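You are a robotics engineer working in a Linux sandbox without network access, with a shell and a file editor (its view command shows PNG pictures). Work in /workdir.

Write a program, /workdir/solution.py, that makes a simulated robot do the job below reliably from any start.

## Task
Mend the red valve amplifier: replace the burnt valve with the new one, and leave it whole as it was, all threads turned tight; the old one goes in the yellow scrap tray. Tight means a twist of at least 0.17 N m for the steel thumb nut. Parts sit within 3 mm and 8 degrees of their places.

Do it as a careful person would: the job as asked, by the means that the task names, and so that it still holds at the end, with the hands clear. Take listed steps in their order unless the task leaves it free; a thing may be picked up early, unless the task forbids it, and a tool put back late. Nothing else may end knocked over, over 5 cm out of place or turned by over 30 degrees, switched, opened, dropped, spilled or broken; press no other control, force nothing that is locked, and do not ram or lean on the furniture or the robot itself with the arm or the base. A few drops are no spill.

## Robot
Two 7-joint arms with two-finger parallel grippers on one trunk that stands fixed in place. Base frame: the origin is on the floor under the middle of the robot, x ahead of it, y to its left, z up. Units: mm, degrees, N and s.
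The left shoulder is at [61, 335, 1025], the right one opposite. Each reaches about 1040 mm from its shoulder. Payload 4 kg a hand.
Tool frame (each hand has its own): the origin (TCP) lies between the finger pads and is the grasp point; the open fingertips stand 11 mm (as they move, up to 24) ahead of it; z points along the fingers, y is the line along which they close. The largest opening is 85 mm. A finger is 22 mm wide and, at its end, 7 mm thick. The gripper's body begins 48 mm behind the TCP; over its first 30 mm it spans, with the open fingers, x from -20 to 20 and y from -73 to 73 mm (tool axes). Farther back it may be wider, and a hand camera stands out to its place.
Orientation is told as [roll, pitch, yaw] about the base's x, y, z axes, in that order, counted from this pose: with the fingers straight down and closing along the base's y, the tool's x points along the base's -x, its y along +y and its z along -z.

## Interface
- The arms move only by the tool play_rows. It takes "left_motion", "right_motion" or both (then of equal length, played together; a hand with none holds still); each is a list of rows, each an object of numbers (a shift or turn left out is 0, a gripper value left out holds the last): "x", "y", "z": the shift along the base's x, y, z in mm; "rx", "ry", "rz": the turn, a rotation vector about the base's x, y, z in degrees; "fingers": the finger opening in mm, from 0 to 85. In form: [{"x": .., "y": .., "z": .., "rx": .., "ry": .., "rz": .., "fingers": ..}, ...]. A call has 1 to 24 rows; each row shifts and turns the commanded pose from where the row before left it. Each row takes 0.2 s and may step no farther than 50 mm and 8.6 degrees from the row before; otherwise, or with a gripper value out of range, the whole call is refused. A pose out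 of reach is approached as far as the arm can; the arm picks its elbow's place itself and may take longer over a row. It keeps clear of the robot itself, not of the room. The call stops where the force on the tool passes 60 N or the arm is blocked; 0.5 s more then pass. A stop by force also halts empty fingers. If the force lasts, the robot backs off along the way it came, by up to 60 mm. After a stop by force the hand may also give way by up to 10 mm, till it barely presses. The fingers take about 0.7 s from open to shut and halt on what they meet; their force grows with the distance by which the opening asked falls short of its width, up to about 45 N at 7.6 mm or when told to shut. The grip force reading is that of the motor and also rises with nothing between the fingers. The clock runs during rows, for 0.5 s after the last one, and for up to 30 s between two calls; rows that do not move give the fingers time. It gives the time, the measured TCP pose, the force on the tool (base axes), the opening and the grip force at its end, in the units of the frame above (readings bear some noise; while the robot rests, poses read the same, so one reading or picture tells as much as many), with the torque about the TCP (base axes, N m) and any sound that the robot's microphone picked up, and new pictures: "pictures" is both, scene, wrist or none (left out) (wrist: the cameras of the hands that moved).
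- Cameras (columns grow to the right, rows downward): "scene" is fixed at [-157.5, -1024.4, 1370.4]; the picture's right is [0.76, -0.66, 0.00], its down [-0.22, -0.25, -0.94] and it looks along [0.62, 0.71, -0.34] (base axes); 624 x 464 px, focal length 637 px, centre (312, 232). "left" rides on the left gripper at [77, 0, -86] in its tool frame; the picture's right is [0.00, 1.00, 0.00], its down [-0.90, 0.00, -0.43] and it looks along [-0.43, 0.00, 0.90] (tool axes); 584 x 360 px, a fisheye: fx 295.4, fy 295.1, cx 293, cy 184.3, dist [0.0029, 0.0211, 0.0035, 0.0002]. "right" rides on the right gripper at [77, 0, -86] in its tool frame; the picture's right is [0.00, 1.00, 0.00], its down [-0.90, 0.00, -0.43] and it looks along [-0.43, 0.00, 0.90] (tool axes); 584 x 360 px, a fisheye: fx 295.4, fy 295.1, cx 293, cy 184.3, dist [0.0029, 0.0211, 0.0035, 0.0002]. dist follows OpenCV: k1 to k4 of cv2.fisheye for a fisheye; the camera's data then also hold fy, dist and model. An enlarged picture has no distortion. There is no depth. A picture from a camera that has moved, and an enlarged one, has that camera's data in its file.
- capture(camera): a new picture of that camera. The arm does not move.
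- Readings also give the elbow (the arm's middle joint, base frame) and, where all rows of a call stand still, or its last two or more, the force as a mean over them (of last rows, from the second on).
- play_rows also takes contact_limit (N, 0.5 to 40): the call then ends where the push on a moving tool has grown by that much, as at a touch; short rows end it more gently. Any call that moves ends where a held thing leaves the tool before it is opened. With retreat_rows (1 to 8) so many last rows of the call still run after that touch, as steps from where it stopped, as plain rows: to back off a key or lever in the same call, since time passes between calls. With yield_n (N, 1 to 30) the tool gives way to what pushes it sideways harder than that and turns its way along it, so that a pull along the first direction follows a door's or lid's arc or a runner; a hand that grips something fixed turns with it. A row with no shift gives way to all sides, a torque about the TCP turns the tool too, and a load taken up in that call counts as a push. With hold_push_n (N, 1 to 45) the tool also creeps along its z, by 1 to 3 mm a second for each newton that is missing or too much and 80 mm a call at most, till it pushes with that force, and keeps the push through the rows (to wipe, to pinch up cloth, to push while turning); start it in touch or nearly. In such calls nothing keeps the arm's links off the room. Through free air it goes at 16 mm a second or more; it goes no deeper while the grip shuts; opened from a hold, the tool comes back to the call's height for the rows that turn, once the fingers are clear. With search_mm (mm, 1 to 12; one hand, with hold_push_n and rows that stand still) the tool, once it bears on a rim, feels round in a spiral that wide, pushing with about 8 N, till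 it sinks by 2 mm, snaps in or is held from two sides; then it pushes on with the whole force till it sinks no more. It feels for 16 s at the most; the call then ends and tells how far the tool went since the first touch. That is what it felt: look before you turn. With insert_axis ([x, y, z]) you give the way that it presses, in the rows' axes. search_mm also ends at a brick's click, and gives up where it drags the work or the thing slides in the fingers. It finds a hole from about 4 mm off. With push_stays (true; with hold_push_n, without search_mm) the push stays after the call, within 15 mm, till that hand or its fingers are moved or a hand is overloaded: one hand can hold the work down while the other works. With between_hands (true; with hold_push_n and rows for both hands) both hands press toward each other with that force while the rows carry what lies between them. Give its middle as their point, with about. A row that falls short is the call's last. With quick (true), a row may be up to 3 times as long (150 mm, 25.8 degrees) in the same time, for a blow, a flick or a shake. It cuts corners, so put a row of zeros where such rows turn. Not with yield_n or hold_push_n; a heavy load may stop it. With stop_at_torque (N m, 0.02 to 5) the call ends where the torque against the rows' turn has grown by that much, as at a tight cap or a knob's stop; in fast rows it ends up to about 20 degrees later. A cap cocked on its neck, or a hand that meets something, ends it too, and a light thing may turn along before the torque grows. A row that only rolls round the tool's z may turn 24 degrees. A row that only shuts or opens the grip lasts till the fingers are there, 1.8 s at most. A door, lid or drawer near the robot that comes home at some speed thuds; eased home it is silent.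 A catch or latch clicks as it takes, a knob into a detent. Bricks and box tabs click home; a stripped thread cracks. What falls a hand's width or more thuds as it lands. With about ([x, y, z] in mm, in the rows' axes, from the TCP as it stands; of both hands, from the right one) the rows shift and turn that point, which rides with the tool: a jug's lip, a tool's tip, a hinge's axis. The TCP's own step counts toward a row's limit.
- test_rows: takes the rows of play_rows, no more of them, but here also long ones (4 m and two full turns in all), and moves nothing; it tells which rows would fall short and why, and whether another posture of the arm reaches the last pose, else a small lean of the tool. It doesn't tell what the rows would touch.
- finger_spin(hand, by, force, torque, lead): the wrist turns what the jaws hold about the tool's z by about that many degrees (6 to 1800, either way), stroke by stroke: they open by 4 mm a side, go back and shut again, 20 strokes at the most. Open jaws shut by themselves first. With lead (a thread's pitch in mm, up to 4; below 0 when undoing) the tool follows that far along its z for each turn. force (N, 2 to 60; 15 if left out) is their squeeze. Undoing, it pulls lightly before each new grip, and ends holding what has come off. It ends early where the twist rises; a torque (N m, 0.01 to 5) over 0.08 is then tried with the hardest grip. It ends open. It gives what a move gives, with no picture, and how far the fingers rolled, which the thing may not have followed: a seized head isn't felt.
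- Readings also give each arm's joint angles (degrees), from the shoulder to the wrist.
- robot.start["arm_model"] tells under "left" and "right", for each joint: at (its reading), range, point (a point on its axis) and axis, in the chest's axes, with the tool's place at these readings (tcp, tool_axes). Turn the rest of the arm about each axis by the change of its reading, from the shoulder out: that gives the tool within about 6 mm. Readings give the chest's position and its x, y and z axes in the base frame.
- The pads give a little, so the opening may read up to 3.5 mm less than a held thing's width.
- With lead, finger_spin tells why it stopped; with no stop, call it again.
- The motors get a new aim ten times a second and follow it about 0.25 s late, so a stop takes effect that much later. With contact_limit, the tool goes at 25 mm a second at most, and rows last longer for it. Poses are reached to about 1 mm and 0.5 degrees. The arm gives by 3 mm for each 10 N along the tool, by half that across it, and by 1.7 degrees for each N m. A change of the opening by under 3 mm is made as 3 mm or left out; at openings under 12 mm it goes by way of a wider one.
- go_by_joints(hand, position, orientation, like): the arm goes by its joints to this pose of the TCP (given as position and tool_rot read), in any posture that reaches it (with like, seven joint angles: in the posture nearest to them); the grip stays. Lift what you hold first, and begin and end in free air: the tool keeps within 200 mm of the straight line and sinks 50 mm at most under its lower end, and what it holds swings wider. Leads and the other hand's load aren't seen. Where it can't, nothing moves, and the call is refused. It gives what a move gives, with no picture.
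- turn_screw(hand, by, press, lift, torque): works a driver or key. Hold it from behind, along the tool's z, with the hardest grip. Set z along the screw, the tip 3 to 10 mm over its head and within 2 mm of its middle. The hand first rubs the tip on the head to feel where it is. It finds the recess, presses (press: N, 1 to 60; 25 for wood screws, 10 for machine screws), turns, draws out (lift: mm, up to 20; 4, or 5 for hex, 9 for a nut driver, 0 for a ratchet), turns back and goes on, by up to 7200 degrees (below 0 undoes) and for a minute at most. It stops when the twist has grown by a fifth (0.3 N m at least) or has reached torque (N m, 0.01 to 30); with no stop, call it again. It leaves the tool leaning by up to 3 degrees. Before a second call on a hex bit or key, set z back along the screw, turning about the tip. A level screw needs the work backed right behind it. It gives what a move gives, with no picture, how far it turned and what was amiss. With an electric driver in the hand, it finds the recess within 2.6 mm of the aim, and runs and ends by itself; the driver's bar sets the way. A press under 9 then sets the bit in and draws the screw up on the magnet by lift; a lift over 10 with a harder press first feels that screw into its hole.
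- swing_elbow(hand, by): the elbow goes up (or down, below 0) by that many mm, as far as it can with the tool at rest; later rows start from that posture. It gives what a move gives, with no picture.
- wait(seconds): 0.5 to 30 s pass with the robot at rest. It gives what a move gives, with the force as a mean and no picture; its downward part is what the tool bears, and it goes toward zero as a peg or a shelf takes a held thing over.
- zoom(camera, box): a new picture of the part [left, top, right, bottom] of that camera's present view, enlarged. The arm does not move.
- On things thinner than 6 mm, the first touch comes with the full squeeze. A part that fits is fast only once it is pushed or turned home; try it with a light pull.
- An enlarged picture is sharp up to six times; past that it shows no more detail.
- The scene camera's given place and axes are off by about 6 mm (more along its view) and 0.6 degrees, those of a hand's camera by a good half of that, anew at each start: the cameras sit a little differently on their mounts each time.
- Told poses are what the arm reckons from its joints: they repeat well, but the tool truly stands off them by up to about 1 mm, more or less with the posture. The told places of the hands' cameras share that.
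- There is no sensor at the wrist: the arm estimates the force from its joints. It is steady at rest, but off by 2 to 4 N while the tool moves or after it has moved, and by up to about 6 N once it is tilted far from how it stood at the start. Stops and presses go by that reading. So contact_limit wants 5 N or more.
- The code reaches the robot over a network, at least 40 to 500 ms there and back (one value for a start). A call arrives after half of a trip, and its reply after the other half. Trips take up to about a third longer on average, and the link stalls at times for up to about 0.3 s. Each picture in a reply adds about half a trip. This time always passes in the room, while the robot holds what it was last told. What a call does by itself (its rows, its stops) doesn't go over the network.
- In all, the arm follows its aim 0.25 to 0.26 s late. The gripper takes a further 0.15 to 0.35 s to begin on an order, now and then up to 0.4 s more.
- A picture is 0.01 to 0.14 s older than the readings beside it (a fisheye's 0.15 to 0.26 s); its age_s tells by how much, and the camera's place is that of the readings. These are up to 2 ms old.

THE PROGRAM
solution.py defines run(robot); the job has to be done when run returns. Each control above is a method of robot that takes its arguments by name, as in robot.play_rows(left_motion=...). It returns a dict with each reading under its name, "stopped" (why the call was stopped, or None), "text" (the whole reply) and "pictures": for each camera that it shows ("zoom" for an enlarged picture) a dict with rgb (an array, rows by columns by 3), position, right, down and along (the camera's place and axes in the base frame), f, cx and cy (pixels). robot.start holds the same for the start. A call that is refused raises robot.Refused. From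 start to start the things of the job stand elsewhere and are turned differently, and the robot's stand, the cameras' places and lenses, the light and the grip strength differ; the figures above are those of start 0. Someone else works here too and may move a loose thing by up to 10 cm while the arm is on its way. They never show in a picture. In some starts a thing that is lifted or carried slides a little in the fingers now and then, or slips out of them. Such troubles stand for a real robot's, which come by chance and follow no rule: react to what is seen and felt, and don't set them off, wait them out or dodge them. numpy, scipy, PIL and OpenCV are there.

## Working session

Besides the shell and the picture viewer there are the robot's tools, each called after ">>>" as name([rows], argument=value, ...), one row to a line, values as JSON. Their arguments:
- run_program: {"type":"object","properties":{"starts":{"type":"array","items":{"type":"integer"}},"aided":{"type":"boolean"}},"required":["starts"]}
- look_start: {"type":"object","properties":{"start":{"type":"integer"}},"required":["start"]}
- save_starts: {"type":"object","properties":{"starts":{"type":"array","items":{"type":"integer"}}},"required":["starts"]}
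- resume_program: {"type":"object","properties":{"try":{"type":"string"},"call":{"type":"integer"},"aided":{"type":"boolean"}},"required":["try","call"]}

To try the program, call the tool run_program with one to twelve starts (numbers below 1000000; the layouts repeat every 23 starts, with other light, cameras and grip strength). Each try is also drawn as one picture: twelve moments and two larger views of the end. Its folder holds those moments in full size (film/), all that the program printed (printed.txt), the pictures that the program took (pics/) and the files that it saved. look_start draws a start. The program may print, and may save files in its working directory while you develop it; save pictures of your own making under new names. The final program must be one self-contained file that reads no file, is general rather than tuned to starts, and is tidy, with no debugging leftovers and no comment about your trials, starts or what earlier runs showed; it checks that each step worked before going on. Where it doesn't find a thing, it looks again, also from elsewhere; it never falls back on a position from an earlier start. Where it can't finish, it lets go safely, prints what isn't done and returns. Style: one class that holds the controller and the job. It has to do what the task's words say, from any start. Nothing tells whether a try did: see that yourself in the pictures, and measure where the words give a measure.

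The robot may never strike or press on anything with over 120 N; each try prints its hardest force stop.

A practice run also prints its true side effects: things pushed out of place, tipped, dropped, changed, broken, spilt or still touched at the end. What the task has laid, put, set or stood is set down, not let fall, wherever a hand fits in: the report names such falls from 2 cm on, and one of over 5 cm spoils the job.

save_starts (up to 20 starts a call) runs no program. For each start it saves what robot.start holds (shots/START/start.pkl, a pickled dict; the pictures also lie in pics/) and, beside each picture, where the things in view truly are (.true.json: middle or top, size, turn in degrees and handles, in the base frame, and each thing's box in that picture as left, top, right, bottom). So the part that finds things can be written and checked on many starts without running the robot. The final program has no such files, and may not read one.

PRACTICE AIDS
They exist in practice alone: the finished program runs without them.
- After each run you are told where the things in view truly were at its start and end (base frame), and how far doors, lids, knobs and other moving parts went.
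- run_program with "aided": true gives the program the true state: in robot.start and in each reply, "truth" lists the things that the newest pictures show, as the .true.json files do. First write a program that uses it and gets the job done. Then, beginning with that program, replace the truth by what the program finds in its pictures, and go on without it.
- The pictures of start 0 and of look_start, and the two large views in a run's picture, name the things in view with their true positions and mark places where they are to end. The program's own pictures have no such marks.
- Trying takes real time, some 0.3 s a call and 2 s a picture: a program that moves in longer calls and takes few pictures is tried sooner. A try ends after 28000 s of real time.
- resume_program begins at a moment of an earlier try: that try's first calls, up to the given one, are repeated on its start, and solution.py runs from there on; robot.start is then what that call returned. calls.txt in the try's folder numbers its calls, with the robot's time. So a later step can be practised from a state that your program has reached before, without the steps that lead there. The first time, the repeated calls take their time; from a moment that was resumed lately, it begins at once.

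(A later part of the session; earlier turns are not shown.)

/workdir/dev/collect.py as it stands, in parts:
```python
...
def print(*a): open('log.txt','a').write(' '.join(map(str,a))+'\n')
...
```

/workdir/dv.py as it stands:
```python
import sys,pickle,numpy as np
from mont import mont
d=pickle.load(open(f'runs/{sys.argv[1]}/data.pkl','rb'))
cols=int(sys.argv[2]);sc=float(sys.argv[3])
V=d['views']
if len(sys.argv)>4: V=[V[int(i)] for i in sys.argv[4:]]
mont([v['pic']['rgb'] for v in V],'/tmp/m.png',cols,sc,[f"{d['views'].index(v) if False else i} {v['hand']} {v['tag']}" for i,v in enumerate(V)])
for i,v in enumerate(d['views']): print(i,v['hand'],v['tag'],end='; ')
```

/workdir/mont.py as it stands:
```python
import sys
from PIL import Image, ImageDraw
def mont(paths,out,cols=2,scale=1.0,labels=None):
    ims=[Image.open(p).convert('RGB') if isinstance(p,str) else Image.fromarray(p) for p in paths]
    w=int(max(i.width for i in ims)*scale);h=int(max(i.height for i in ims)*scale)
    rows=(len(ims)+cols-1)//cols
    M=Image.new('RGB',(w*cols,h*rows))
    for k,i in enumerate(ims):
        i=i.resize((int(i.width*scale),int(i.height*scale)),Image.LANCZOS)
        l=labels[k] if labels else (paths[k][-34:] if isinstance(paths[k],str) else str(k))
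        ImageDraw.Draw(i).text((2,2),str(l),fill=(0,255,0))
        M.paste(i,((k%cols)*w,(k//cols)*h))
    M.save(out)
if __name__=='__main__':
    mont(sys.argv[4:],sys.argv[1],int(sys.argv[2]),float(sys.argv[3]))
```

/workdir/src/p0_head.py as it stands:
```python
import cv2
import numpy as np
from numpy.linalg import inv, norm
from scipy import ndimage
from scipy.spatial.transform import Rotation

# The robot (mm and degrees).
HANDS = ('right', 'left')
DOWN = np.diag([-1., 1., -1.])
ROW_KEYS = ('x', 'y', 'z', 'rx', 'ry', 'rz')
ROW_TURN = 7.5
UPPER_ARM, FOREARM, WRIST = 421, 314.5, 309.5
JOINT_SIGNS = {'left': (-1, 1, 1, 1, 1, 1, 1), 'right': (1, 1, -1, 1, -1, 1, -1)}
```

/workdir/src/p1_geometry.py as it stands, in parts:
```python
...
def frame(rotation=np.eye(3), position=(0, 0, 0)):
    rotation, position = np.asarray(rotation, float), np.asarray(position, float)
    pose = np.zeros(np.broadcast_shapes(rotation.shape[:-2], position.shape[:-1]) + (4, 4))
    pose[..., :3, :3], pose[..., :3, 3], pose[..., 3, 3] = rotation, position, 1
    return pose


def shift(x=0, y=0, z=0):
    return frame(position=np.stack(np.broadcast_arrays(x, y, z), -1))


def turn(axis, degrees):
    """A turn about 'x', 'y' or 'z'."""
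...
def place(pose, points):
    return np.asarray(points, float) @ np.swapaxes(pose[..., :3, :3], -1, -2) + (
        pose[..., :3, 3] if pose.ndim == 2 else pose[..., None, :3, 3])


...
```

>>> run_program(starts=[2,3,4,5,6,7,8,9,10,11,12,13], aided=true)

```text
start 2: the program crashed; ended at 87 s after 54 calls; force stops 0; side effects: none; picture: runs/016_start2/film.png
truly, at the start (base frame, mm): red valve amplifier middle [654.0, 31.0, 799.0], turned -87.0 degrees; black valve guard middle [625.0, 30.0, 840.0], turned -87.0 degrees; small valve middle [622.0, 90.0, 828.0], turned -87.0 degrees; small valve middle [624.0, 50.0, 828.0], turned -87.0 degrees; new valve middle [730.0, -263.0, 766.0], turned -10.0 degrees; steel thumb nut middle [619.0, 156.0, 807.0], turned -87.0 degrees; steel thumb nut middle [631.0, -96.0, 807.0], turned -87.0 degrees; burnt valve middle [627.0, -16.0, 837.0], turned -87.0 degrees; yellow scrap tray top [851.0, 248.0, 754.0], turned -91.0 degrees; wooden valve holder middle [646.0, -280.0, 762.0], turned -110.0 degrees; blue cloth middle [668.0, 360.0, 771.0], its own corners [[555.0, 340.0, 751.0], [659.0, 360.0, 751.0], [793.0, 433.0, 752.0], [630.0, 318.0, 754.0]], 18% lying open
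truly, at the end (base frame, mm): red valve amplifier middle [654.0, 31.0, 799.0], turned -87.0 degrees; black valve guard middle [625.0, 30.0, 840.0], turned -87.0 degrees; small valve middle [622.0, 90.0, 828.0], turned -87.0 degrees; small valve middle [624.0, 50.0, 828.0], turned -87.0 degrees; new valve middle [730.0, -263.0, 766.0], turned -10.0 degrees; steel thumb nut middle [619.0, 156.0, 807.0], turned -87.0 degrees; steel thumb nut middle [631.0, -96.0, 807.0], turned -87.0 degrees; burnt valve middle [627.0, -16.0, 837.0], turned -87.0 degrees; yellow scrap tray top [851.0, 248.0, 754.0], turned -91.0 degrees; blue cloth middle [668.0, 360.0, 771.0], its own corners [[555.0, 340.0, 751.0], [659.0, 360.0, 751.0], [793.0, 433.0, 752.0], [630.0, 318.0, 754.0]], 18% lying open; yellow scrap tray middle [851.0, 248.0, 765.0], turned -91.0 degrees
Traceback (most recent call last):
  File "solution.py", line 214, in run
    t=T['yellow scrap tray']['top']
      ~~~~~~~~~~~~~~~~~~~~~~^^^^^^^
KeyError: 'top'

start 3: the program crashed; ended at 68 s after 54 calls; force stops 0; side effects: none; picture: runs/016_start3/film.png
truly, at the start (base frame, mm): red valve amplifier middle [627.0, 31.0, 799.0], turned -105.0 degrees; black valve guard middle [599.0, 38.0, 840.0], turned -105.0 degrees; small valve middle [614.0, 96.0, 828.0], turned -105.0 degrees; small valve middle [604.0, 58.0, 828.0], turned -105.0 degrees; new valve middle [713.0, -328.0, 766.0], turned -173.0 degrees; steel thumb nut middle [631.0, 160.0, 807.0], turned -105.0 degrees; steel thumb nut middle [566.0, -83.0, 807.0], turned -105.0 degrees; burnt valve middle [587.0, -6.0, 837.0], turned -105.0 degrees; yellow scrap tray top [871.0, 199.0, 754.0], turned -85.0 degrees;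 wooden valve holder middle [622.0, -283.0, 762.0], turned -85.0 degrees
truly, at the end (base frame, mm): red valve amplifier middle [627.0, 31.0, 799.0], turned -105.0 degrees; black valve guard middle [599.0, 38.0, 840.0], turned -105.0 degrees; small valve middle [614.0, 96.0, 828.0], turned -105.0 degrees; new valve middle [713.0, -328.0, 766.0], turned -173.0 degrees; steel thumb nut middle [631.0, 160.0, 807.0], turned -105.0 degrees; steel thumb nut middle [566.0, -83.0, 807.0], turned -105.0 degrees; burnt valve middle [587.0, -6.0, 837.0], turned -105.0 degrees; yellow scrap tray top [871.0, 199.0, 754.0], turned -85.0 degrees; blue cloth middle [668.0, 310.0, 771.0], its own corners [[555.0, 290.0, 751.0], [659.0, 310.0, 751.0], [793.0, 383.0, 752.0], [630.0, 268.0, 754.0]], 18% lying open; yellow scrap tray middle [871.0, 199.0, 765.0], turned -85.0 degrees; wooden valve holder middle [622.0, -283.0, 762.0], turned -85.0 degrees
Traceback (most recent call last):
  File "solution.py", line 214, in run
    t=T['yellow scrap tray']['top']
      ~~~~~~~~~~~~~~~~~~~~~~^^^^^^^
KeyError: 'top'

start 4: the program ran to its end; ended at 72 s after 59 calls; force stops 0; side effects: none; picture: runs/016_start4/film.png
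truly, at the start (base frame, mm): red valve amplifier middle [679.0, 57.0, 799.0], turned -75.0 degrees; black valve guard middle [651.0, 50.0, 840.0], turned -75.0 degrees; small valve middle [636.0, 108.0, 828.0], turned -75.0 degrees; small valve middle [646.0, 69.0, 828.0], turned -75.0 degrees; new valve middle [675.0, -319.0, 766.0], turned 62.0 degrees; steel thumb nut middle [619.0, 171.0, 807.0], turned -75.0 degrees; steel thumb nut middle [683.0, -72.0, 807.0], turned -75.0 degrees; burnt valve middle [663.0, 5.0, 837.0], turned -75.0 degrees; yellow scrap tray top [923.0, 189.0, 754.0], turned -88.0 degrees
truly, at the end (base frame, mm): red valve amplifier middle [679.0, 57.0, 799.0], turned -75.0 degrees; black valve guard middle [651.0, 50.0, 840.0], turned -75.0 degrees; small valve middle [636.0, 108.0, 828.0], turned -75.0 degrees; small valve middle [646.0, 69.0, 828.0], turned -75.0 degrees; new valve middle [675.0, -319.0, 766.0], turned 62.0 degrees; steel thumb nut middle [619.0, 171.0, 807.0], turned -75.0 degrees; steel thumb nut middle [683.0, -72.0, 807.0], turned -75.0 degrees; yellow scrap tray top [923.0, 189.0, 754.0], turned -88.0 degrees; blue cloth middle [718.0, 310.0, 771.0], its own corners [[605.0, 290.0, 751.0], [709.0, 310.0, 751.0], [843.0, 383.0, 752.0], [680.0, 268.0, 754.0]], 18% lying open; yellow scrap tray middle [923.0, 189.0, 765.0], turned -88.0 degrees

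start 5: the program ran to its end; ended at 71 s after 58 calls; force stops 0; side effects: none; picture: runs/016_start5/film.png
truly, at the start (base frame, mm): red valve amplifier middle [682.0, 28.0, 799.0], turned -88.0 degrees; black valve guard middle [653.0, 27.0, 840.0], turned -88.0 degrees; small valve middle [650.0, 86.0, 828.0], turned -88.0 degrees; small valve middle [652.0, 47.0, 828.0], turned -88.0 degrees; new valve middle [672.0, -320.0, 766.0], turned -154.0 degrees; steel thumb nut middle [648.0, 152.0, 807.0], turned -88.0 degrees; steel thumb nut middle [658.0, -99.0, 807.0], turned -88.0 degrees; burnt valve middle [655.0, -19.0, 837.0], turned -88.0 degrees; yellow scrap tray top [929.0, 211.0, 754.0], turned -102.0 degrees
truly, at the end (base frame, mm): red valve amplifier middle [682.0, 28.0, 799.0], turned -88.0 degrees; black valve guard middle [653.0, 27.0, 840.0], turned -88.0 degrees; small valve middle [650.0, 86.0, 828.0], turned -88.0 degrees; small valve middle [652.0, 47.0, 828.0], turned -88.0 degrees; new valve middle [672.0, -320.0, 766.0], turned -154.0 degrees; steel thumb nut middle [648.0, 152.0, 807.0], turned -88.0 degrees; steel thumb nut middle [658.0, -99.0, 807.0], turned -88.0 degrees; burnt valve middle [655.0, -19.0, 837.0], turned -88.0 degrees; yellow scrap tray top [929.0, 211.0, 754.0], turned -102.0 degrees; blue cloth middle [718.0, 310.0, 771.0], its own corners [[605.0, 290.0, 751.0], [709.0, 310.0, 751.0], [843.0, 383.0, 752.0], [680.0, 268.0, 754.0]], 18% lying open; yellow scrap tray middle [929.0, 211.0, 765.0], turned -102.0 degrees

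start 6: the program ran to its end; ended at 97 s after 59 calls; force stops 0; side effects: none; picture: runs/016_start6/film.png
truly, at the start (base frame, mm): red valve amplifier middle [605.0, 7.0, 799.0], turned -79.0 degrees; black valve guard middle [576.0, 2.0, 840.0], turned -79.0 degrees; small valve middle [565.0, 61.0, 828.0], turned -79.0 degrees; small valve middle [572.0, 21.0, 828.0], turned -79.0 degrees; new valve middle [697.0, -208.0, 766.0], turned -92.0 degrees; steel thumb nut middle [552.0, 125.0, 807.0], turned -79.0 degrees; steel thumb nut middle [601.0, -122.0, 807.0], turned -79.0 degrees; burnt valve middle [585.0, -43.0, 837.0], turned -79.0 degrees; yellow scrap tray top [893.0, 279.0, 754.0], turned -98.0 degrees; wooden valve holder middle [650.0, -250.0, 762.0], turned -90.0 degrees; blue cloth middle [668.0, 360.0, 771.0], its own corners [[555.0, 340.0, 751.0], [659.0, 360.0, 751.0], [793.0, 433.0, 752.0], [630.0, 318.0, 754.0]], 18% lying open
truly, at the end (base frame, mm): red valve amplifier middle [605.0, 7.0, 799.0], turned -79.0 degrees; black valve guard middle [576.0, 2.0, 840.0], turned -79.0 degrees; small valve middle [565.0, 61.0, 828.0], turned -79.0 degrees; small valve middle [572.0, 21.0, 828.0], turned -79.0 degrees; new valve middle [697.0, -208.0, 766.0], turned -92.0 degrees; steel thumb nut middle [552.0, 125.0, 807.0], turned -79.0 degrees; steel thumb nut middle [601.0, -122.0, 807.0], turned -79.0 degrees; burnt valve middle [585.0, -43.0, 837.0], turned -79.0 degrees; yellow scrap tray top [893.0, 279.0, 754.0], turned -98.0 degrees; blue cloth middle [668.0, 360.0, 771.0], its own corners [[555.0, 340.0, 751.0], [659.0, 360.0, 751.0], [793.0, 433.0, 752.0], [630.0, 318.0, 754.0]], 18% lying open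; yellow scrap tray middle [893.0, 279.0, 765.0], turned -98.0 degrees

start 7: the program ran to its end; ended at 84 s after 56 calls; force stops 0; side effects: none; picture: runs/016_start7/film.png
truly, at the start (base frame, mm): red valve amplifier middle [627.0, 45.0, 799.0], turned -75.0 degrees; black valve guard middle [599.0, 37.0, 840.0], turned -75.0 degrees; small valve middle [583.0, 95.0, 828.0], turned -75.0 degrees; small valve middle [593.0, 57.0, 828.0], turned -75.0 degrees; new valve middle [549.0, -308.0, 766.0], turned 8.0 degrees; steel thumb nut middle [566.0, 159.0, 807.0], turned -75.0 degrees; steel thumb nut middle [632.0, -84.0, 807.0], turned -75.0 degrees; burnt valve middle [611.0, -7.0, 837.0], turned -75.0 degrees; yellow scrap tray top [871.0, 203.0, 754.0], turned -72.0 degrees; wooden valve holder middle [662.0, -257.0, 762.0], turned -101.0 degrees; blue cloth middle [668.0, 310.0, 771.0], its own corners [[555.0, 290.0, 751.0], [659.0, 310.0, 751.0], [793.0, 383.0, 752.0], [630.0, 268.0, 754.0]], 18% lying open
truly, at the end (base frame, mm): red valve amplifier middle [627.0, 45.0, 799.0], turned -75.0 degrees; black valve guard middle [599.0, 37.0, 840.0], turned -75.0 degrees; small valve middle [583.0, 95.0, 828.0], turned -75.0 degrees; small valve middle [593.0, 57.0, 828.0], turned -75.0 degrees; new valve middle [549.0, -308.0, 766.0], turned 8.0 degrees; steel thumb nut middle [566.0, 159.0, 807.0], turned -75.0 degrees; steel thumb nut middle [632.0, -84.0, 807.0], turned -75.0 degrees; burnt valve middle [611.0, -7.0, 837.0], turned -75.0 degrees; yellow scrap tray top [871.0, 203.0, 754.0], turned -72.0 degrees; blue cloth middle [668.0, 310.0, 771.0], its own corners [[555.0, 290.0, 751.0], [659.0, 310.0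, 751.0], [793.0, 383.0, 752.0], [630.0, 268.0, 754.0]], 18% lying open; yellow scrap tray middle [871.0, 203.0, 765.0], turned -72.0 degrees

start 8: the program crashed; ended at 68 s after 54 calls; force stops 0; side effects: none; picture: runs/016_start8/film.png
truly, at the start (base frame, mm): red valve amplifier middle [671.0, -60.0, 799.0], turned -96.0 degrees; black valve guard middle [642.0, -57.0, 840.0], turned -96.0 degrees; small valve middle [647.0, 3.0, 828.0], turned -96.0 degrees; small valve middle [644.0, -37.0, 828.0], turned -96.0 degrees; new valve middle [753.0, -305.0, 765.0], turned 87.0 degrees; steel thumb nut middle [654.0, 68.0, 807.0], turned -96.0 degrees; steel thumb nut middle [629.0, -182.0, 807.0], turned -96.0 degrees; burnt valve middle [637.0, -103.0, 837.0], turned -96.0 degrees; yellow scrap tray top [883.0, 174.0, 754.0], turned -106.0 degrees
truly, at the end (base frame, mm): red valve amplifier middle [671.0, -60.0, 799.0], turned -96.0 degrees; black valve guard middle [642.0, -57.0, 840.0], turned -96.0 degrees; small valve middle [647.0, 3.0, 828.0], turned -96.0 degrees; small valve middle [644.0, -37.0, 828.0], turned -96.0 degrees; new valve middle [753.0, -305.0, 765.0], turned 87.0 degrees; steel thumb nut middle [654.0, 68.0, 807.0], turned -96.0 degrees; steel thumb nut middle [629.0, -182.0, 807.0], turned -96.0 degrees; burnt valve middle [637.0, -103.0, 837.0], turned -96.0 degrees; yellow scrap tray top [883.0, 174.0, 754.0], turned -106.0 degrees; blue cloth middle [668.0, 310.0, 771.0], its own corners [[555.0, 290.0, 751.0], [659.0, 310.0, 751.0], [793.0, 383.0, 752.0], [630.0, 268.0, 754.0]], 18% lying open; yellow scrap tray middle [883.0, 174.0, 765.0], turned -106.0 degrees
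Traceback (most recent call last):
  File "solution.py", line 214, in run
    t=T['yellow scrap tray']['top']
      ~~~~~~~~~~~~~~~~~~~~~~^^^^^^^
KeyError: 'top'

start 9: the program ran to its end; ended at 79 s after 56 calls; force stops 0; side effects: none; picture: runs/016_start9/film.png
truly, at the start (base frame, mm): red valve amplifier middle [622.0, 44.0, 799.0], turned -77.0 degrees; black valve guard middle [593.0, 37.0, 840.0], turned -77.0 degrees; small valve middle [579.0, 96.0, 828.0], turned -77.0 degrees; small valve middle [588.0, 57.0, 828.0], turned -77.0 degrees; new valve middle [573.0, -220.0, 766.0], turned 66.0 degrees; steel thumb nut middle [565.0, 160.0, 807.0], turned -77.0 degrees; steel thumb nut middle [621.0, -86.0, 807.0], turned -77.0 degrees; burnt valve middle [603.0, -8.0, 837.0], turned -77.0 degrees; yellow scrap tray top [860.0, 292.0, 754.0], turned -91.0 degrees; wooden valve holder middle [624.0, -243.0, 762.0], turned -129.0 degrees; blue cloth middle [668.0, 360.0, 771.0], its own corners [[555.0, 340.0, 751.0], [659.0, 360.0, 751.0], [793.0, 433.0, 752.0], [630.0, 318.0, 754.0]], 18% lying open
truly, at the end (base frame, mm): red valve amplifier middle [622.0, 44.0, 799.0], turned -77.0 degrees; black valve guard middle [593.0, 37.0, 840.0], turned -77.0 degrees; small valve middle [579.0, 96.0, 828.0], turned -77.0 degrees; small valve middle [588.0, 57.0, 828.0], turned -77.0 degrees; new valve middle [573.0, -220.0, 766.0], turned 66.0 degrees; steel thumb nut middle [565.0, 160.0, 807.0], turned -77.0 degrees; steel thumb nut middle [621.0, -86.0, 807.0], turned -77.0 degrees; burnt valve middle [603.0, -8.0, 837.0], turned -77.0 degrees; yellow scrap tray top [860.0, 292.0, 754.0], turned -91.0 degrees;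 blue cloth middle [668.0, 360.0, 771.0], its own corners [[555.0, 340.0, 751.0], [659.0, 360.0, 751.0], [793.0, 433.0, 752.0], [630.0, 318.0, 754.0]], 18% lying open; yellow scrap tray middle [860.0, 292.0, 765.0], turned -91.0 degrees; wooden valve holder middle [624.0, -243.0, 762.0], turned -129.0 degrees

start 10: the program crashed; ended at 41 s after 29 calls; force stops 0; side effects: none; picture: runs/016_start10/film.png
truly, at the start (base frame, mm): red valve amplifier middle [550.0, -392.0, 799.0], turned -143.0 degrees; black valve guard middle [532.0, -369.0, 840.0], turned -143.0 degrees; small valve middle [580.0, -332.0, 828.0], turned -143.0 degrees; small valve middle [548.0, -357.0, 828.0], turned -143.0 degrees; new valve middle [374.0, -622.0, 765.0], turned -25.0 degrees; steel thumb nut middle [633.0, -292.0, 807.0], turned -143.0 degrees; steel thumb nut middle [432.0, -445.0, 807.0], turned -143.0 degrees; burnt valve middle [496.0, -397.0, 837.0], turned -143.0 degrees; yellow scrap tray top [900.0, -427.0, 754.0], turned -146.0 degrees; wooden valve holder middle [324.0, -609.0, 762.0], turned -117.0 degrees
truly, at the end (base frame, mm): red valve amplifier middle [550.0, -392.0, 799.0], turned -143.0 degrees; black valve guard middle [532.0, -369.0, 840.0], turned -143.0 degrees; new valve middle [374.0, -622.0, 765.0], turned -25.0 degrees; steel thumb nut middle [633.0, -292.0, 807.0], turned -143.0 degrees; steel thumb nut middle [432.0, -445.0, 807.0], turned -143.0 degrees; yellow scrap tray top [900.0, -427.0, 754.0], turned -146.0 degrees; blue cloth middle [798.0, -217.0, 771.0], its own corners [[704.0, -152.0, 751.0], [791.0, -211.0, 751.0], [938.0, -255.0, 752.0], [741.0, -220.0, 754.0]], 18% lying open; wooden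 valve holder middle [324.0, -609.0, 762.0], turned -117.0 degrees; yellow scrap tray middle [900.0, -427.0, 765.0], turned -146.0 degrees
Traceback (most recent call last):
  File "solution.py", line 214, in run
    t=T['yellow scrap tray']['top']
      ~~~~~~~~~~~~~~~~~~~~~~^^^^^^^
KeyError: 'top'

start 11: the program crashed; ended at 70 s after 51 calls; force stops 0; side effects: none; picture: runs/016_start11/film.png
truly, at the start (base frame, mm): red valve amplifier middle [613.0, 23.0, 799.0], turned -106.0 degrees; black valve guard middle [585.0, 31.0, 840.0], turned -106.0 degrees; small valve middle [601.0, 89.0, 828.0], turned -106.0 degrees; small valve middle [590.0, 50.0, 828.0], turned -106.0 degrees; new valve middle [645.0, -327.0, 765.0], turned -96.0 degrees; steel thumb nut middle [619.0, 152.0, 807.0], turned -106.0 degrees; steel thumb nut middle [551.0, -90.0, 807.0], turned -106.0 degrees; burnt valve middle [573.0, -13.0, 837.0], turned -106.0 degrees; yellow scrap tray top [873.0, 196.0, 754.0], turned -81.0 degrees; blue cloth middle [668.0, 310.0, 771.0], its own corners [[555.0, 290.0, 751.0], [659.0, 310.0, 751.0], [793.0, 383.0, 752.0], [630.0, 268.0, 754.0]], 18% lying open; wooden valve holder middle [650.0, -273.0, 762.0], turned -74.0 degrees
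truly, at the end (base frame, mm): red valve amplifier middle [613.0, 23.0, 799.0], turned -106.0 degrees; black valve guard middle [585.0, 31.0, 840.0], turned -106.0 degrees; small valve middle [601.0, 89.0, 828.0], turned -106.0 degrees; small valve middle [590.0, 50.0, 828.0], turned -106.0 degrees; new valve middle [645.0, -327.0, 765.0], turned -96.0 degrees; steel thumb nut middle [619.0, 152.0, 807.0], turned -106.0 degrees; steel thumb nut middle [551.0, -90.0, 807.0], turned -106.0 degrees; burnt valve middle [573.0, -13.0, 837.0], turned -106.0 degrees; yellow scrap tray top [873.0, 196.0, 754.0], turned -81.0 degrees; blue cloth middle [668.0, 310.0, 771.0], its own corners [[555.0, 290.0, 751.0], [659.0, 310.0, 751.0], [793.0, 383.0, 752.0], [630.0, 268.0, 754.0]], 18% lying open; yellow scrap tray middle [873.0, 196.0, 765.0], turned -81.0 degrees
Traceback (most recent call last):
  File "solution.py", line 214, in run
    t=T['yellow scrap tray']['top']
      ~~~~~~~~~~~~~~~~~~~~~~^^^^^^^
KeyError: 'top'

start 12: the program ran to its end; ended at 89 s after 56 calls; force stops 0; side effects: none; picture: runs/016_start12/film.png
truly, at the start (base frame, mm): red valve amplifier middle [653.0, -7.0, 799.0], turned -86.0 degrees; black valve guard middle [624.0, -9.0, 840.0], turned -86.0 degrees; small valve middle [620.0, 51.0, 828.0], turned -86.0 degrees; small valve middle [623.0, 11.0, 828.0], turned -86.0 degrees; new valve middle [611.0, -230.0, 766.0], turned 141.0 degrees; steel thumb nut middle [615.0, 117.0, 807.0], turned -86.0 degrees; steel thumb nut middle [633.0, -135.0, 807.0], turned -86.0 degrees; burnt valve middle [627.0, -55.0, 837.0], turned -86.0 degrees; yellow scrap tray top [884.0, 159.0, 754.0], turned -77.0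 degrees; wooden valve holder middle [691.0, -288.0, 762.0], turned -86.0 degrees; blue cloth middle [668.0, 310.0, 771.0], its own corners [[555.0, 290.0, 751.0], [659.0, 310.0, 751.0], [793.0, 383.0, 752.0], [630.0, 268.0, 754.0]], 18% lying open
truly, at the end (base frame, mm): red valve amplifier middle [653.0, -7.0, 799.0], turned -86.0 degrees; black valve guard middle [624.0, -9.0, 840.0], turned -86.0 degrees; small valve middle [620.0, 51.0, 828.0], turned -86.0 degrees; small valve middle [623.0, 11.0, 828.0], turned -86.0 degrees; new valve middle [611.0, -230.0, 766.0], turned 141.0 degrees; steel thumb nut middle [615.0, 117.0, 807.0], turned -86.0 degrees; steel thumb nut middle [633.0, -135.0, 807.0], turned -86.0 degrees; burnt valve middle [627.0, -55.0, 837.0], turned -86.0 degrees; yellow scrap tray top [884.0, 159.0, 754.0], turned -77.0 degrees; yellow scrap tray middle [884.0, 159.0, 765.0], turned -77.0 degrees; blue cloth middle [668.0, 310.0, 771.0], its own corners [[555.0, 290.0, 751.0], [659.0, 310.0, 751.0], [793.0, 383.0, 752.0], [630.0, 268.0, 754.0]], 18% lying open

start 13: the program ran to its end; ended at 73 s after 57 calls; force stops 0; side effects: none; picture: runs/016_start13/film.png
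truly, at the start (base frame, mm): red valve amplifier middle [608.0, 22.0, 799.0], turned -87.0 degrees; black valve guard middle [579.0, 20.0, 840.0], turned -87.0 degrees; small valve middle [576.0, 80.0, 828.0], turned -87.0 degrees; small valve middle [578.0, 40.0, 828.0], turned -87.0 degrees; new valve middle [671.0, -401.0, 766.0], turned -123.0 degrees; steel thumb nut middle [573.0, 146.0, 807.0], turned -87.0 degrees; steel thumb nut middle [585.0, -105.0, 807.0], turned -87.0 degrees; burnt valve middle [581.0, -25.0, 837.0], turned -87.0 degrees; yellow scrap tray top [879.0, 157.0, 754.0], turned -114.0 degrees; wooden valve holder middle [621.0, -373.0, 762.0], turned -84.0 degrees
truly, at the end (base frame, mm): red valve amplifier middle [608.0, 22.0, 799.0], turned -87.0 degrees; black valve guard middle [579.0, 20.0, 840.0], turned -87.0 degrees; small valve middle [576.0, 80.0, 828.0], turned -87.0 degrees; small valve middle [578.0, 40.0, 828.0], turned -87.0 degrees; new valve middle [671.0, -401.0, 766.0], turned -123.0 degrees; steel thumb nut middle [573.0, 146.0, 807.0], turned -87.0 degrees; steel thumb nut middle [585.0, -105.0, 807.0], turned -87.0 degrees; burnt valve middle [581.0, -25.0, 837.0], turned -87.0 degrees; yellow scrap tray top [879.0, 157.0, 754.0], turned -114.0 degrees; blue cloth middle [668.0, 260.0, 771.0], its own corners [[555.0, 240.0, 751.0], [659.0, 260.0, 751.0], [793.0, 333.0, 752.0], [630.0, 218.0, 754.0]], 18% lying open; yellow scrap tray middle [879.0, 157.0, 765.0], turned -114.0 degrees; wooden valve holder middle [621.0, -373.0, 762.0], turned -84.0 degrees
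```

```bash
cd /workdir && sed -i "s/t=T\['yellow scrap tray'\]\['top'\]/t=T['yellow scrap tray']; t=np.array(t.get('top') or t['centre'])/" dev/collect.py && python - <<'E'
import pickle,glob,numpy as np
from mont import mont
ims=[];lab=[]
for f in sorted(glob.glob('runs/01[56]*/data.pkl')):
    d=pickle.load(open(f,'rb'))
    for v in d['views']:
        if v['tag']=='valve1z':
            im=v['pic']['rgb'][100:484,100:484]; ims.append((255*(im/255.)**.7).astype('u1')); lab.append(f[5:16])
for k,t in d['truth'].items(): print(k,{a:b for a,b in t.items() if a not in('name','boxes','box')})
mont(ims,'/tmp/m.png',3,1.3,lab)
E
```

```text
red valve amplifier {'centre': [622.0, 44.0, 799.0], 'size': [320.0, 183.0, 98.0], 'yaw': -77.0, 'tilt': 0, 'foot_top_z': [750.0, 848.0]}
black valve guard {'centre': [593.0, 37.0, 840.0], 'size': [284.0, 56.0, 88.0], 'yaw': -77.0, 'tilt': 0, 'foot_top_z': [796.0, 884.0]}
small valve {'centre': [588.0, 57.0, 828.0], 'size': [23.0, 23.0, 61.0], 'yaw': -77.0, 'tilt': 0, 'foot_top_z': [797.0, 858.0]}
new valve {'centre': [573.0, -220.0, 766.0], 'size': [32.0, 32.0, 79.0], 'yaw': 66.0, 'tilt': 91, 'foot_top_z': [749.0, 783.0]}
steel thumb nut {'centre': [621.0, -86.0, 807.0], 'size': [25.0, 25.0, 16.0], 'yaw': -77.0, 'tilt': 0, 'foot_top_z': [799.0, 815.0]}
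burnt valve {'centre': [603.0, -8.0, 837.0], 'size': [32.0, 32.0, 79.0], 'yaw': -77.0, 'tilt': 0, 'foot_top_z': [797.0, 876.0]}
yellow scrap tray {'centre': [860.0, 292.0, 765.0], 'size': [130.0, 150.0, 30.0], 'yaw': -91.0, 'tilt': 0, 'foot_top_z': [750.0, 780.0]}
wooden valve holder {'centre': [624.0, -243.0, 762.0], 'size': [56.0, 56.0, 25.0], 'yaw': -129.0, 'tilt': 0, 'foot_top_z': [750.0, 775.0]}
blue cloth {'centre': [668.0, 360.0, 771.0], 'corners': [[793.0, 433.0, 752.0], [576.0, 384.0, 773.0], [555.0, 340.0, 751.0], [746.0, 349.0, 781.0]], 'top_z': 813.0, 'own_corners': [[555.0, 340.0, 751.0], [659.0, 360.0, 751.0], [793.0, 433.0, 752.0], [630.0, 318.0, 754.0]], 'lies_open': 0.18}
```

View /tmp/m.png

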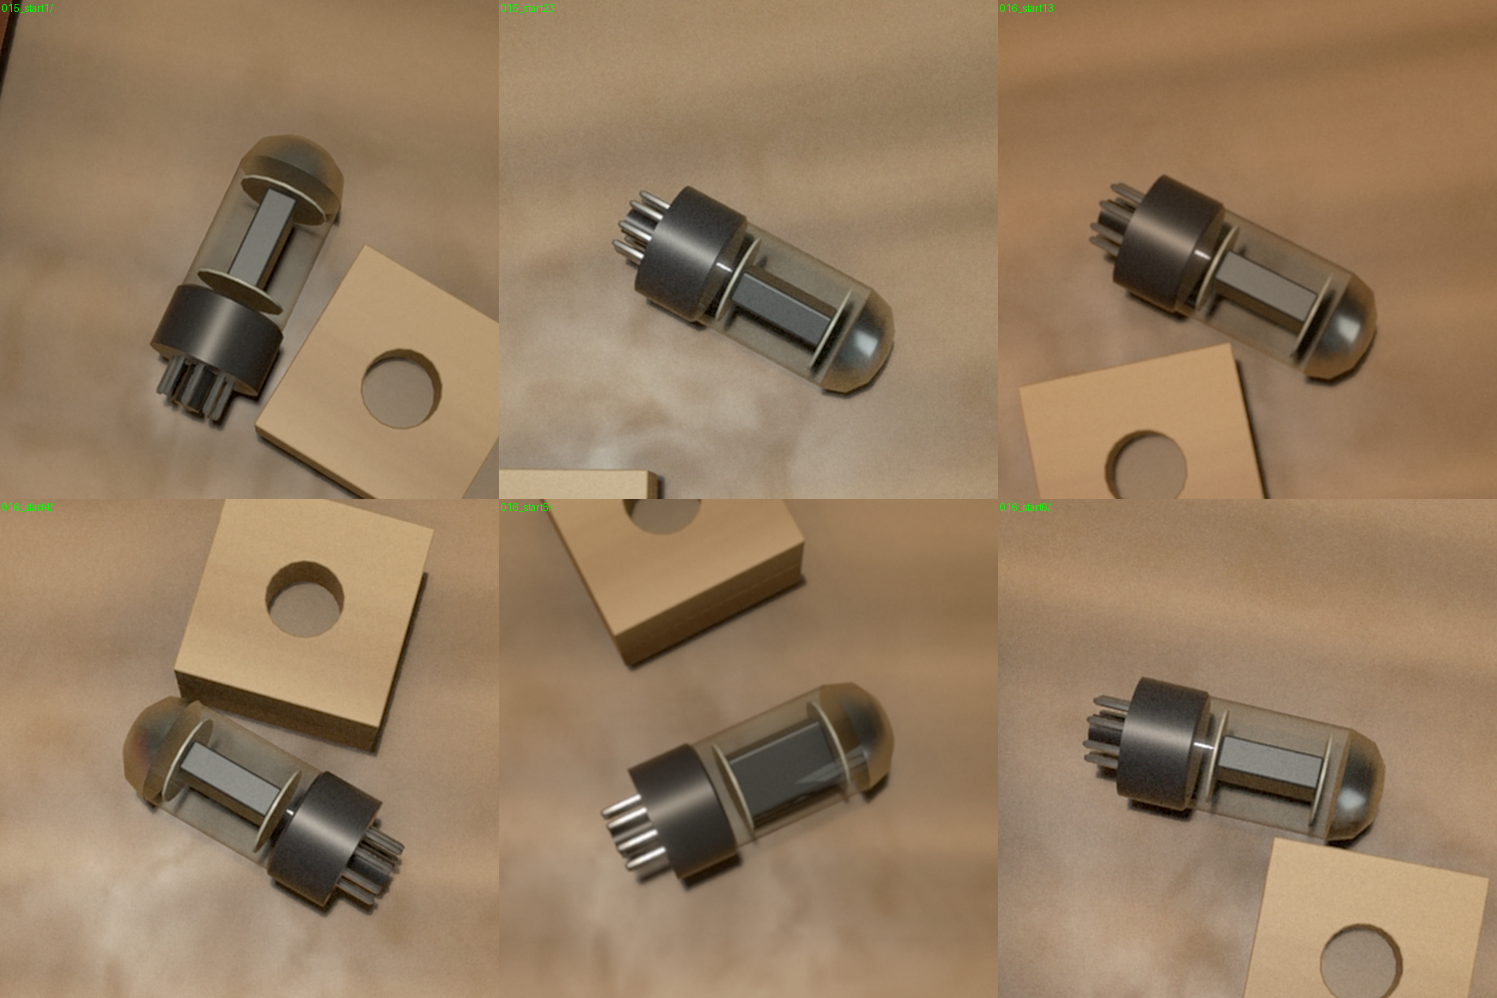

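```bash
cd /workdir && cat > src/p3_vision.py <<'E'


# ---------------------------------------------------------------- shapes

def distance(solids, points):
    """The signed distance from points to the nearest of the solids, all in one frame."""
    nearest = np.full(points.shape[:-1], np.inf, np.float32)
    x, y, z = np.moveaxis(points.astype(np.float32), -1, 0)
    for part in solids:
        across, along = abs(x - part.x) - (part.a - part.corner), abs(y - part.y) - (part.b - part.corner)
        wall = np.hypot(across.clip(0), along.clip(0)) + np.maximum(across, along).clip(None, 0)
        wall = wall - part.corner + part.dome
        end = np.maximum(part.foot - z, z - part.top + part.dome)
        gap = np.hypot(wall.clip(0), end.clip(0)) + np.maximum(wall, end).clip(None, 0) - part.dome
        nearest = np.minimum(nearest, gap)
    return nearest


def edges(part, eye):
    """The rims and the outline of a solid as seen from an eye, as pairs of end points."""
    arc = np.linspace(0, 90, 8 if part.corner else 1) + np.arange(0, 360, 90)[:, None]
    signs = np.array([[1, 1], [-1, 1], [-1, -1], [1, -1]])[:, None]
    ring = signs * [part.a - part.corner, part.b - part.corner] + [part.x, part.y]
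    ring = (ring + part.corner * np.stack([np.cos(np.radians(arc)), np.sin(np.radians(arc))], -1)).reshape(-1, 2)
    ring = ring[norm(np.roll(ring, -1, 0) - ring, axis=1) > .01]
    side = np.roll(ring, -1, 0) - ring
    facing = ((eye[:2] - ring) * side[:, ::-1] * [1, -1]).sum(1) > 0
    upright = (facing != np.roll(facing, 1)) | (part.corner == 0)
    foot, top = (np.c_[ring, np.full(len(ring), z)] for z in (part.foot, part.top - part.dome))
    loops = [foot, top]
    if part.dome:
        centre = np.array([part.x, part.y, part.top - part.dome])
        near = part.dome / norm(eye - centre)
        toward = Rotation.align_vectors([eye - centre], [[0, 0, 1]])[0]
        circle = turn('z', np.arange(0, 360, 12))[:, :3, 0] * np.sqrt(1 - near ** 2) + [0, 0, near]
        loops[1] = centre + part.dome * toward.apply(circle)
    lines = {'t': np.stack([loops[1], np.roll(loops[1], -1, 0)], 1),
             'f': np.stack([loops[0], np.roll(loops[0], -1, 0)], 1),
             's': np.stack([foot[upright], top[upright]], 1)}
    return np.concatenate([lines[kind] for kind in part.shows] + [np.zeros((0, 2, 3))])


def samples(solids, eye, spacing):
    """Points along the edges of solids that these do not hide themselves, and the edges' directions."""
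    lines = np.concatenate([edges(part, eye) for part in solids])
    length = norm(lines[:, 1] - lines[:, 0], axis=1)
    ends = np.cumsum(length)
    marks = np.arange(spacing / 2, ends[-1], spacing)
    index = np.searchsorted(ends, marks)
    directions = (lines[index, 1] - lines[index, 0]) / length[index, None]
    points = lines[index, 1] - directions * (ends[index] - marks)[:, None]
    shown = ~hidden(solids, points, eye) & (distance(solids, points) > -.3)
    return points[shown], directions[shown]


def hidden(solids, points, eye):
    rays = eye - points
    rays /= norm(rays, axis=1, keepdims=True)
    steps = np.r_[1, 2, 3.5, 5:30:3, 32:130:7]
    return (distance(solids, points[:, None] + rays[:, None] * steps[:, None]) < -.35).any(1)


def hand_spheres(width):
    """The gripper with its camera and the wrist as spheres in the tool frame: x, y, z, radius."""
    half, tip = width / 2, fingertip(width)
    side = [(x, half + 3.75, tip - back, 3.75) for x in (-7.5, 0, 7.5) for back in (3.5, 10, 17)]
    side += [(x, half + y, tip, 0) for x in (-11, 11) for y in (.5, 7)]
    side += [(x, half + y, tip - back, r) for x in (-5, 5) for y, back, r in ((7, 26, 7), (9, 38, 9))]
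    side += [(x, y, z, 12) for x in (-7, 7) for y, z in
             ((half + 20, tip - 52), (half / 2 + 38, -48), (55, -68), (25, -48), (35, -68))]
    middle = [(0, 0, -68, 20), (0, 0, -100, 42), (0, 0, -130, 46), (0, 0, -160, 52), (0, 0, -200, 50),
              (0, 0, -250, 55), (0, 0, -WRIST, 62), (82, 0, -96, 26), (60, 0, -125, 28), (40, 0, -150, 32)]
    return np.concatenate([side, np.multiply(side, [1, -1, 1, 1]), middle])


def fingertip(width):
    """How far the fingertips stand ahead of the tool's origin."""
    return np.sqrt(57.5 ** 2 - (width / 2 - 5.5) ** 2) - 33


# ---------------------------------------------------------------- pictures

def pixels(lens, points):
    """Where points, given in the camera's frame, show in its picture."""
    x, y, z = np.moveaxis(points, -1, 0)
    if lens.get('dist') is None:
        scale = 1 / np.maximum(z, 1)
    else:
        off_axis = np.hypot(x, y) + 1e-6
        angle = np.arctan2(off_axis, z)
        scale = angle * np.polyval([*lens['dist'][::-1], 1], angle ** 2) / off_axis
    return np.stack([lens['cx'] + lens['f'] * x * scale, lens['cy'] + lens.get('fy', lens['f']) * y * scale], -1)


def lookup(image, uv):
    """The image's values at any array of pixel places; 0 outside of it."""
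    flat = uv.reshape(-1, 2).astype(np.float32) - PIXEL_CENTRE
    grid = np.resize(flat, (len(flat) // 2048 + 1, 2048, 2))
    values = cv2.remap(image, grid, None, cv2.INTER_LINEAR)
    return values.reshape(-1, image.shape[2])[:len(flat)].reshape(uv.shape[:-1] + image.shape[2:])


def inside(view, uv, border):
    return ((uv > border) & (uv < np.array(view.image.shape[1::-1]) - border)).all(-1)


def edge_field(image, blur):
    """The direction of the edges as a double angle, about 1 long on clear ones, then blurred."""
    smooth = np.log(cv2.GaussianBlur(image, (0, 0), 1.2) + 12)
    gx, gy = (cv2.Sobel(smooth, -1, *order) / 8 for order in ((1, 0), (0, 1)))
    field = np.dstack([(gx ** 2 - gy ** 2).sum(2), 2 * (gx * gy).sum(2)])
    field /= norm(field, axis=2, keepdims=True) + .04 ** 2
    return cv2.GaussianBlur(field, (0, 0), blur)


def edge_offsets(image, uv, normals, reach):
    """How far along its normal each point lies from the likeliest edge, and how clear that edge is."""
    span = int(np.clip(reach.max() * 1.5, 3, 60))
    steps = np.arange(-span - 2., span + 3)
    lines = uv[:, None] + steps[:, None] * normals[:, None]
    left, right = (lookup(image, lines + side * normals[:, None, ::-1] * [1, -1]) for side in (-1.2, 1.2))
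    profile = (left + right) / 2
    slope = norm(profile[:, 2:] - profile[:, :-2], axis=2) / 2
    askew = norm(left - right, axis=2)[:, 2:-2] / 2.4
    before, peak, after = slope[:, :-2], slope[:, 1:-1], slope[:, 2:]
    contrast = (peak - 1.5 * askew).clip(0) / (norm(profile[:, 2:-2], axis=2) + 40)
    clear = contrast ** 2 / (contrast ** 2 + .015 ** 2) * (peak >= before) * (peak > after)
    offsets = steps[2:-2] + (after - before) / np.maximum(4 * peak - 2 * before - 2 * after, 1e-3) * (clear > 0)
    best = np.argmax(clear * contrast ** .25 * np.exp(-(offsets / reach[:, None]) ** 2), 1)
    return offsets[np.arange(len(uv)), best], clear[np.arange(len(uv)), best]
E
python - <<'E'
import pickle
d=pickle.load(open('/workdir/runs/016_start4/data.pkl','rb'))
for p in (d['views'][1]['pic'],d['views'][2]['pic'],d['start']['pictures']['scene']): print({k:v for k,v in p.items() if k!='rgb'})
E
python dv.py 016_start4 3 1 2 4 6 13 15 17
```

```text
{'position': array([ 574.7,  -35.8, 1056.2]), 'right': array([0.8671, 0.3643, 0.3399]), 'down': array([ 0.2145, -0.8887,  0.4053]), 'along': array([ 0.4498, -0.2784, -0.8486]), 'f': 295.4, 'cx': 293.0, 'cy': 184.3, 'fy': 295.1, 'dist': array([0.0029, 0.0211, 0.0035, 0.0002]), 'model': 'fisheye', 'age_s': 0.226}
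{'position': array([ 574.7,  -35.8, 1056.3]), 'right': array([0.8671, 0.3642, 0.34  ]), 'down': array([ 0.2144, -0.8888,  0.4053]), 'along': array([ 0.4498, -0.2784, -0.8486]), 'f': 592.0, 'cx': 292.8, 'cy': 416.5, 'age_s': 0.203}
{'position': array([ 375.8, -486.3, 1724.2]), 'right': array([ 0.8541, -0.5201,  0.    ]), 'down': array([-0.4339, -0.7126, -0.5514]), 'along': array([ 0.2868,  0.4709, -0.8343]), 'f': 545.2, 'cx': 312.0, 'cy': 232.0, 'age_s': 0.068}
0 right amp; 1 right cal90; 2 right cal90z; 3 right cal180; 4 right cal180z; 5 right cal270; 6 right cal270z; 7 right hoverz; 8 right side; 9 right far; 10 right valve1z; 11 right valve2z; 12 left cal90; 13 left cal90z; 14 left cal180; 15 left cal180z; 16 left cal270; 17 left cal270z; 18 left hoverz; 19 left side; 20 left tray; 21 left trayz; 
```

View /tmp/m.png

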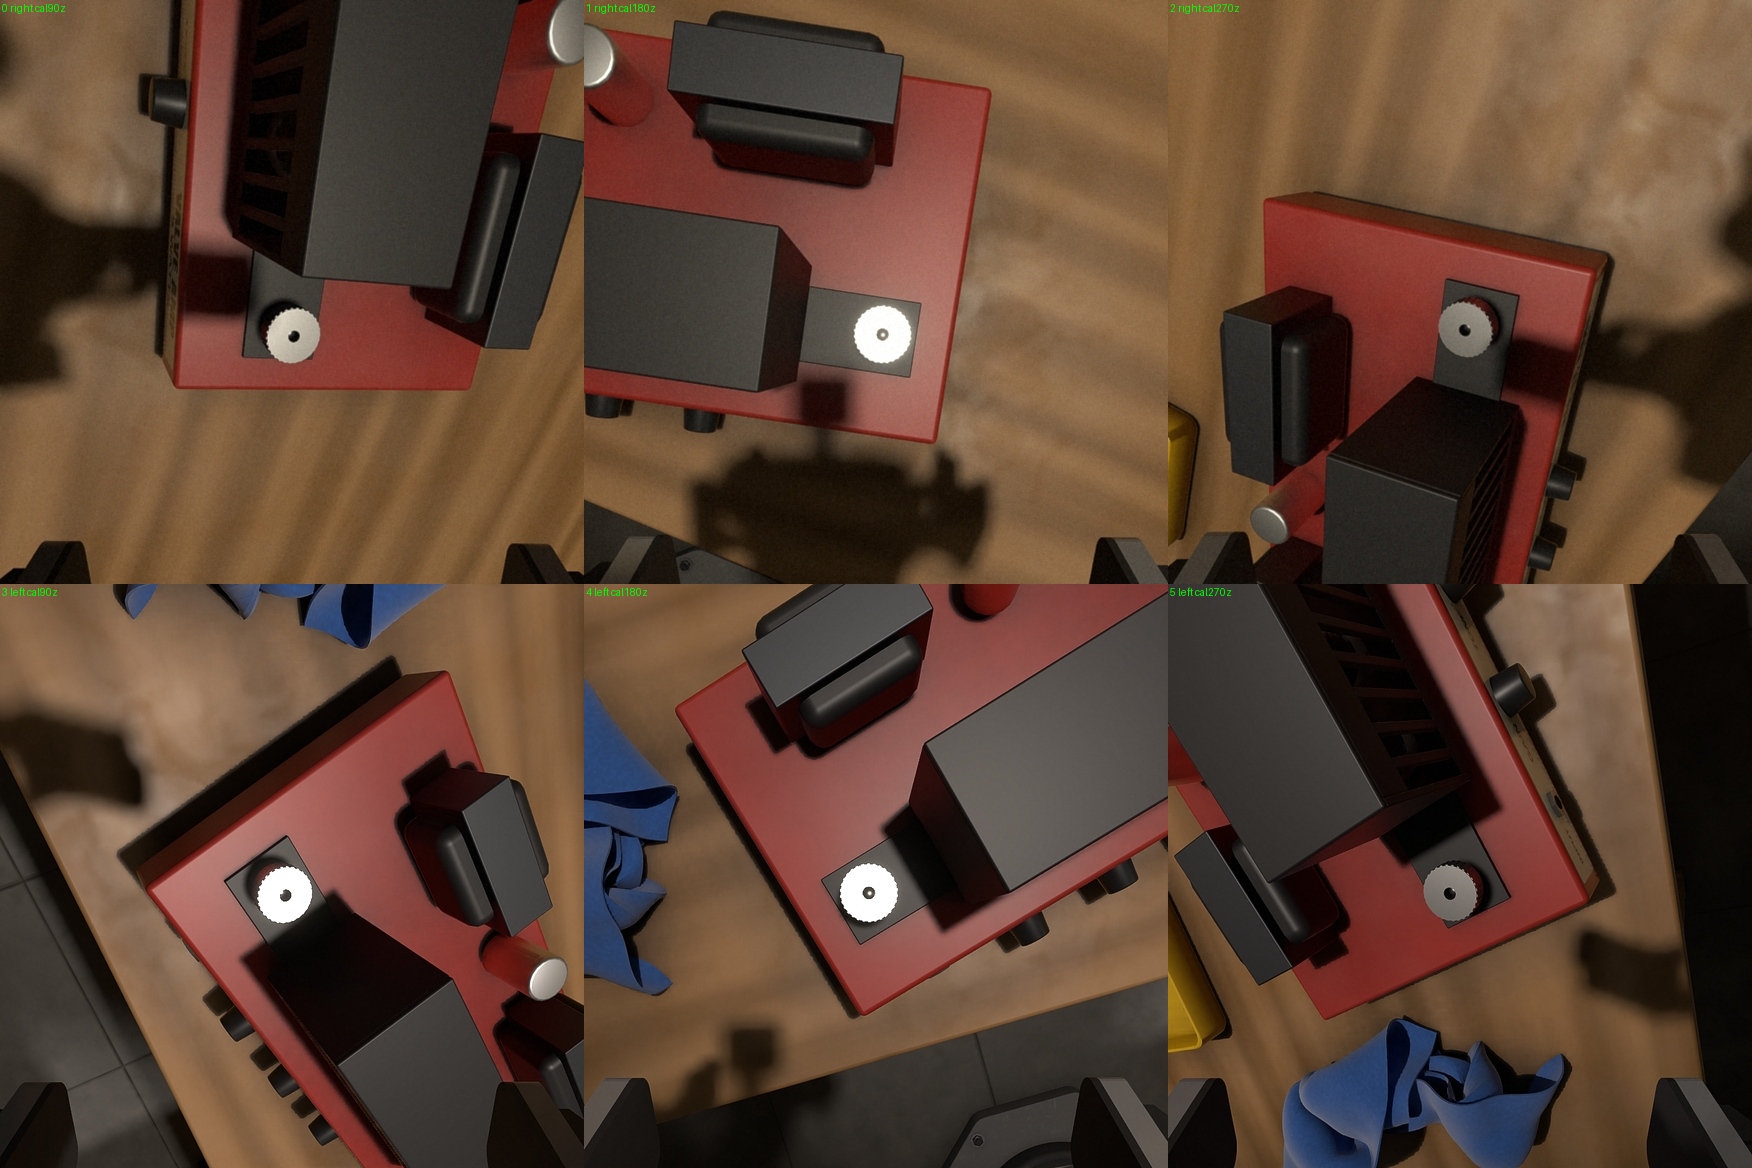

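```bash
cd /workdir && cat > src/p2_parts.py <<'E'

# The parts, each built of upright solids in its own frame. A solid has a middle, half widths, a
# rounding of its corners and of its top, and shows the edges of its top, foot and sides: 'tfs'.
Solid = namedtuple('Solid', 'x y a b foot top shows corner dome', defaults=('', 0, 0))


def cylinder(x, y, radius, foot, top, shows='', dome=0):
    return Solid(x, y, radius, radius, foot, top, shows, radius, dome)

E
sed -i '1i from collections import namedtuple\nfrom types import SimpleNamespace\n' src/p0_head.py && cat > dev/off.py <<'E'
import pickle,glob,sys,time
exec(''.join(open(f'/workdir/src/{n}.py').read() for n in ('p0_head','p1_geometry','p2_parts','p3_vision')))
sys.path.insert(0,'/workdir')
from mont import mont
np.set_printoptions(precision=2,suppress=True,linewidth=170)
def load(run): return pickle.load(open(f'/workdir/runs/{run}/data.pkl','rb'))
RUNS=[f.split('/')[-2] for f in sorted(glob.glob('/workdir/runs/01[5-7]*/data.pkl'))]
def told(p): return frame(np.c_[p['right'],p['down'],p['along']],p['position'])
E
echo "PIXEL_CENTRE = 0.5" >> src/p2_parts.py; python - <<'E'
exec(open('/workdir/dev/off.py').read())
d=load('016_start4'); g=d['truth']['black valve guard']; A=shift(*g['centre'][:2],796)@turn('z',g['yaw'])
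ims=[]
for i,z,x0 in ((4,0,0),(4,52,0),(4,88,0),(15,0,-180),(15,52,-180),(15,88,-180)):
    p=d['views'][i]['pic']; k=3
    X,Y=np.meshgrid(x0+np.arange(180*k)/k,130-np.arange(210*k)/k)
    im=lookup(p['rgb'].astype('f4'),pixels(p,place(inv(told(p))@A,np.dstack([X,Y,X*0+z]).reshape(-1,3)).reshape(*X.shape,3))).astype('u1').copy()
    for x in range(0,180,20):
        cv2.line(im,(x*k,0),(x*k,630),(0,160,160),1); cv2.putText(im,str(x+x0),(x*k+2,625),0,.4,(0,255,255))
    for y in range(-70,130,20):
        cv2.line(im,(0,(130-y)*k),(540,(130-y)*k),(0,160,160),1); cv2.putText(im,str(y),(2,(130-y)*k-2),0,.4,(0,255,255))
    ims.append(im)
mont(ims,'/tmp/m.png',3,1)
E
```

```text
(no output)
```

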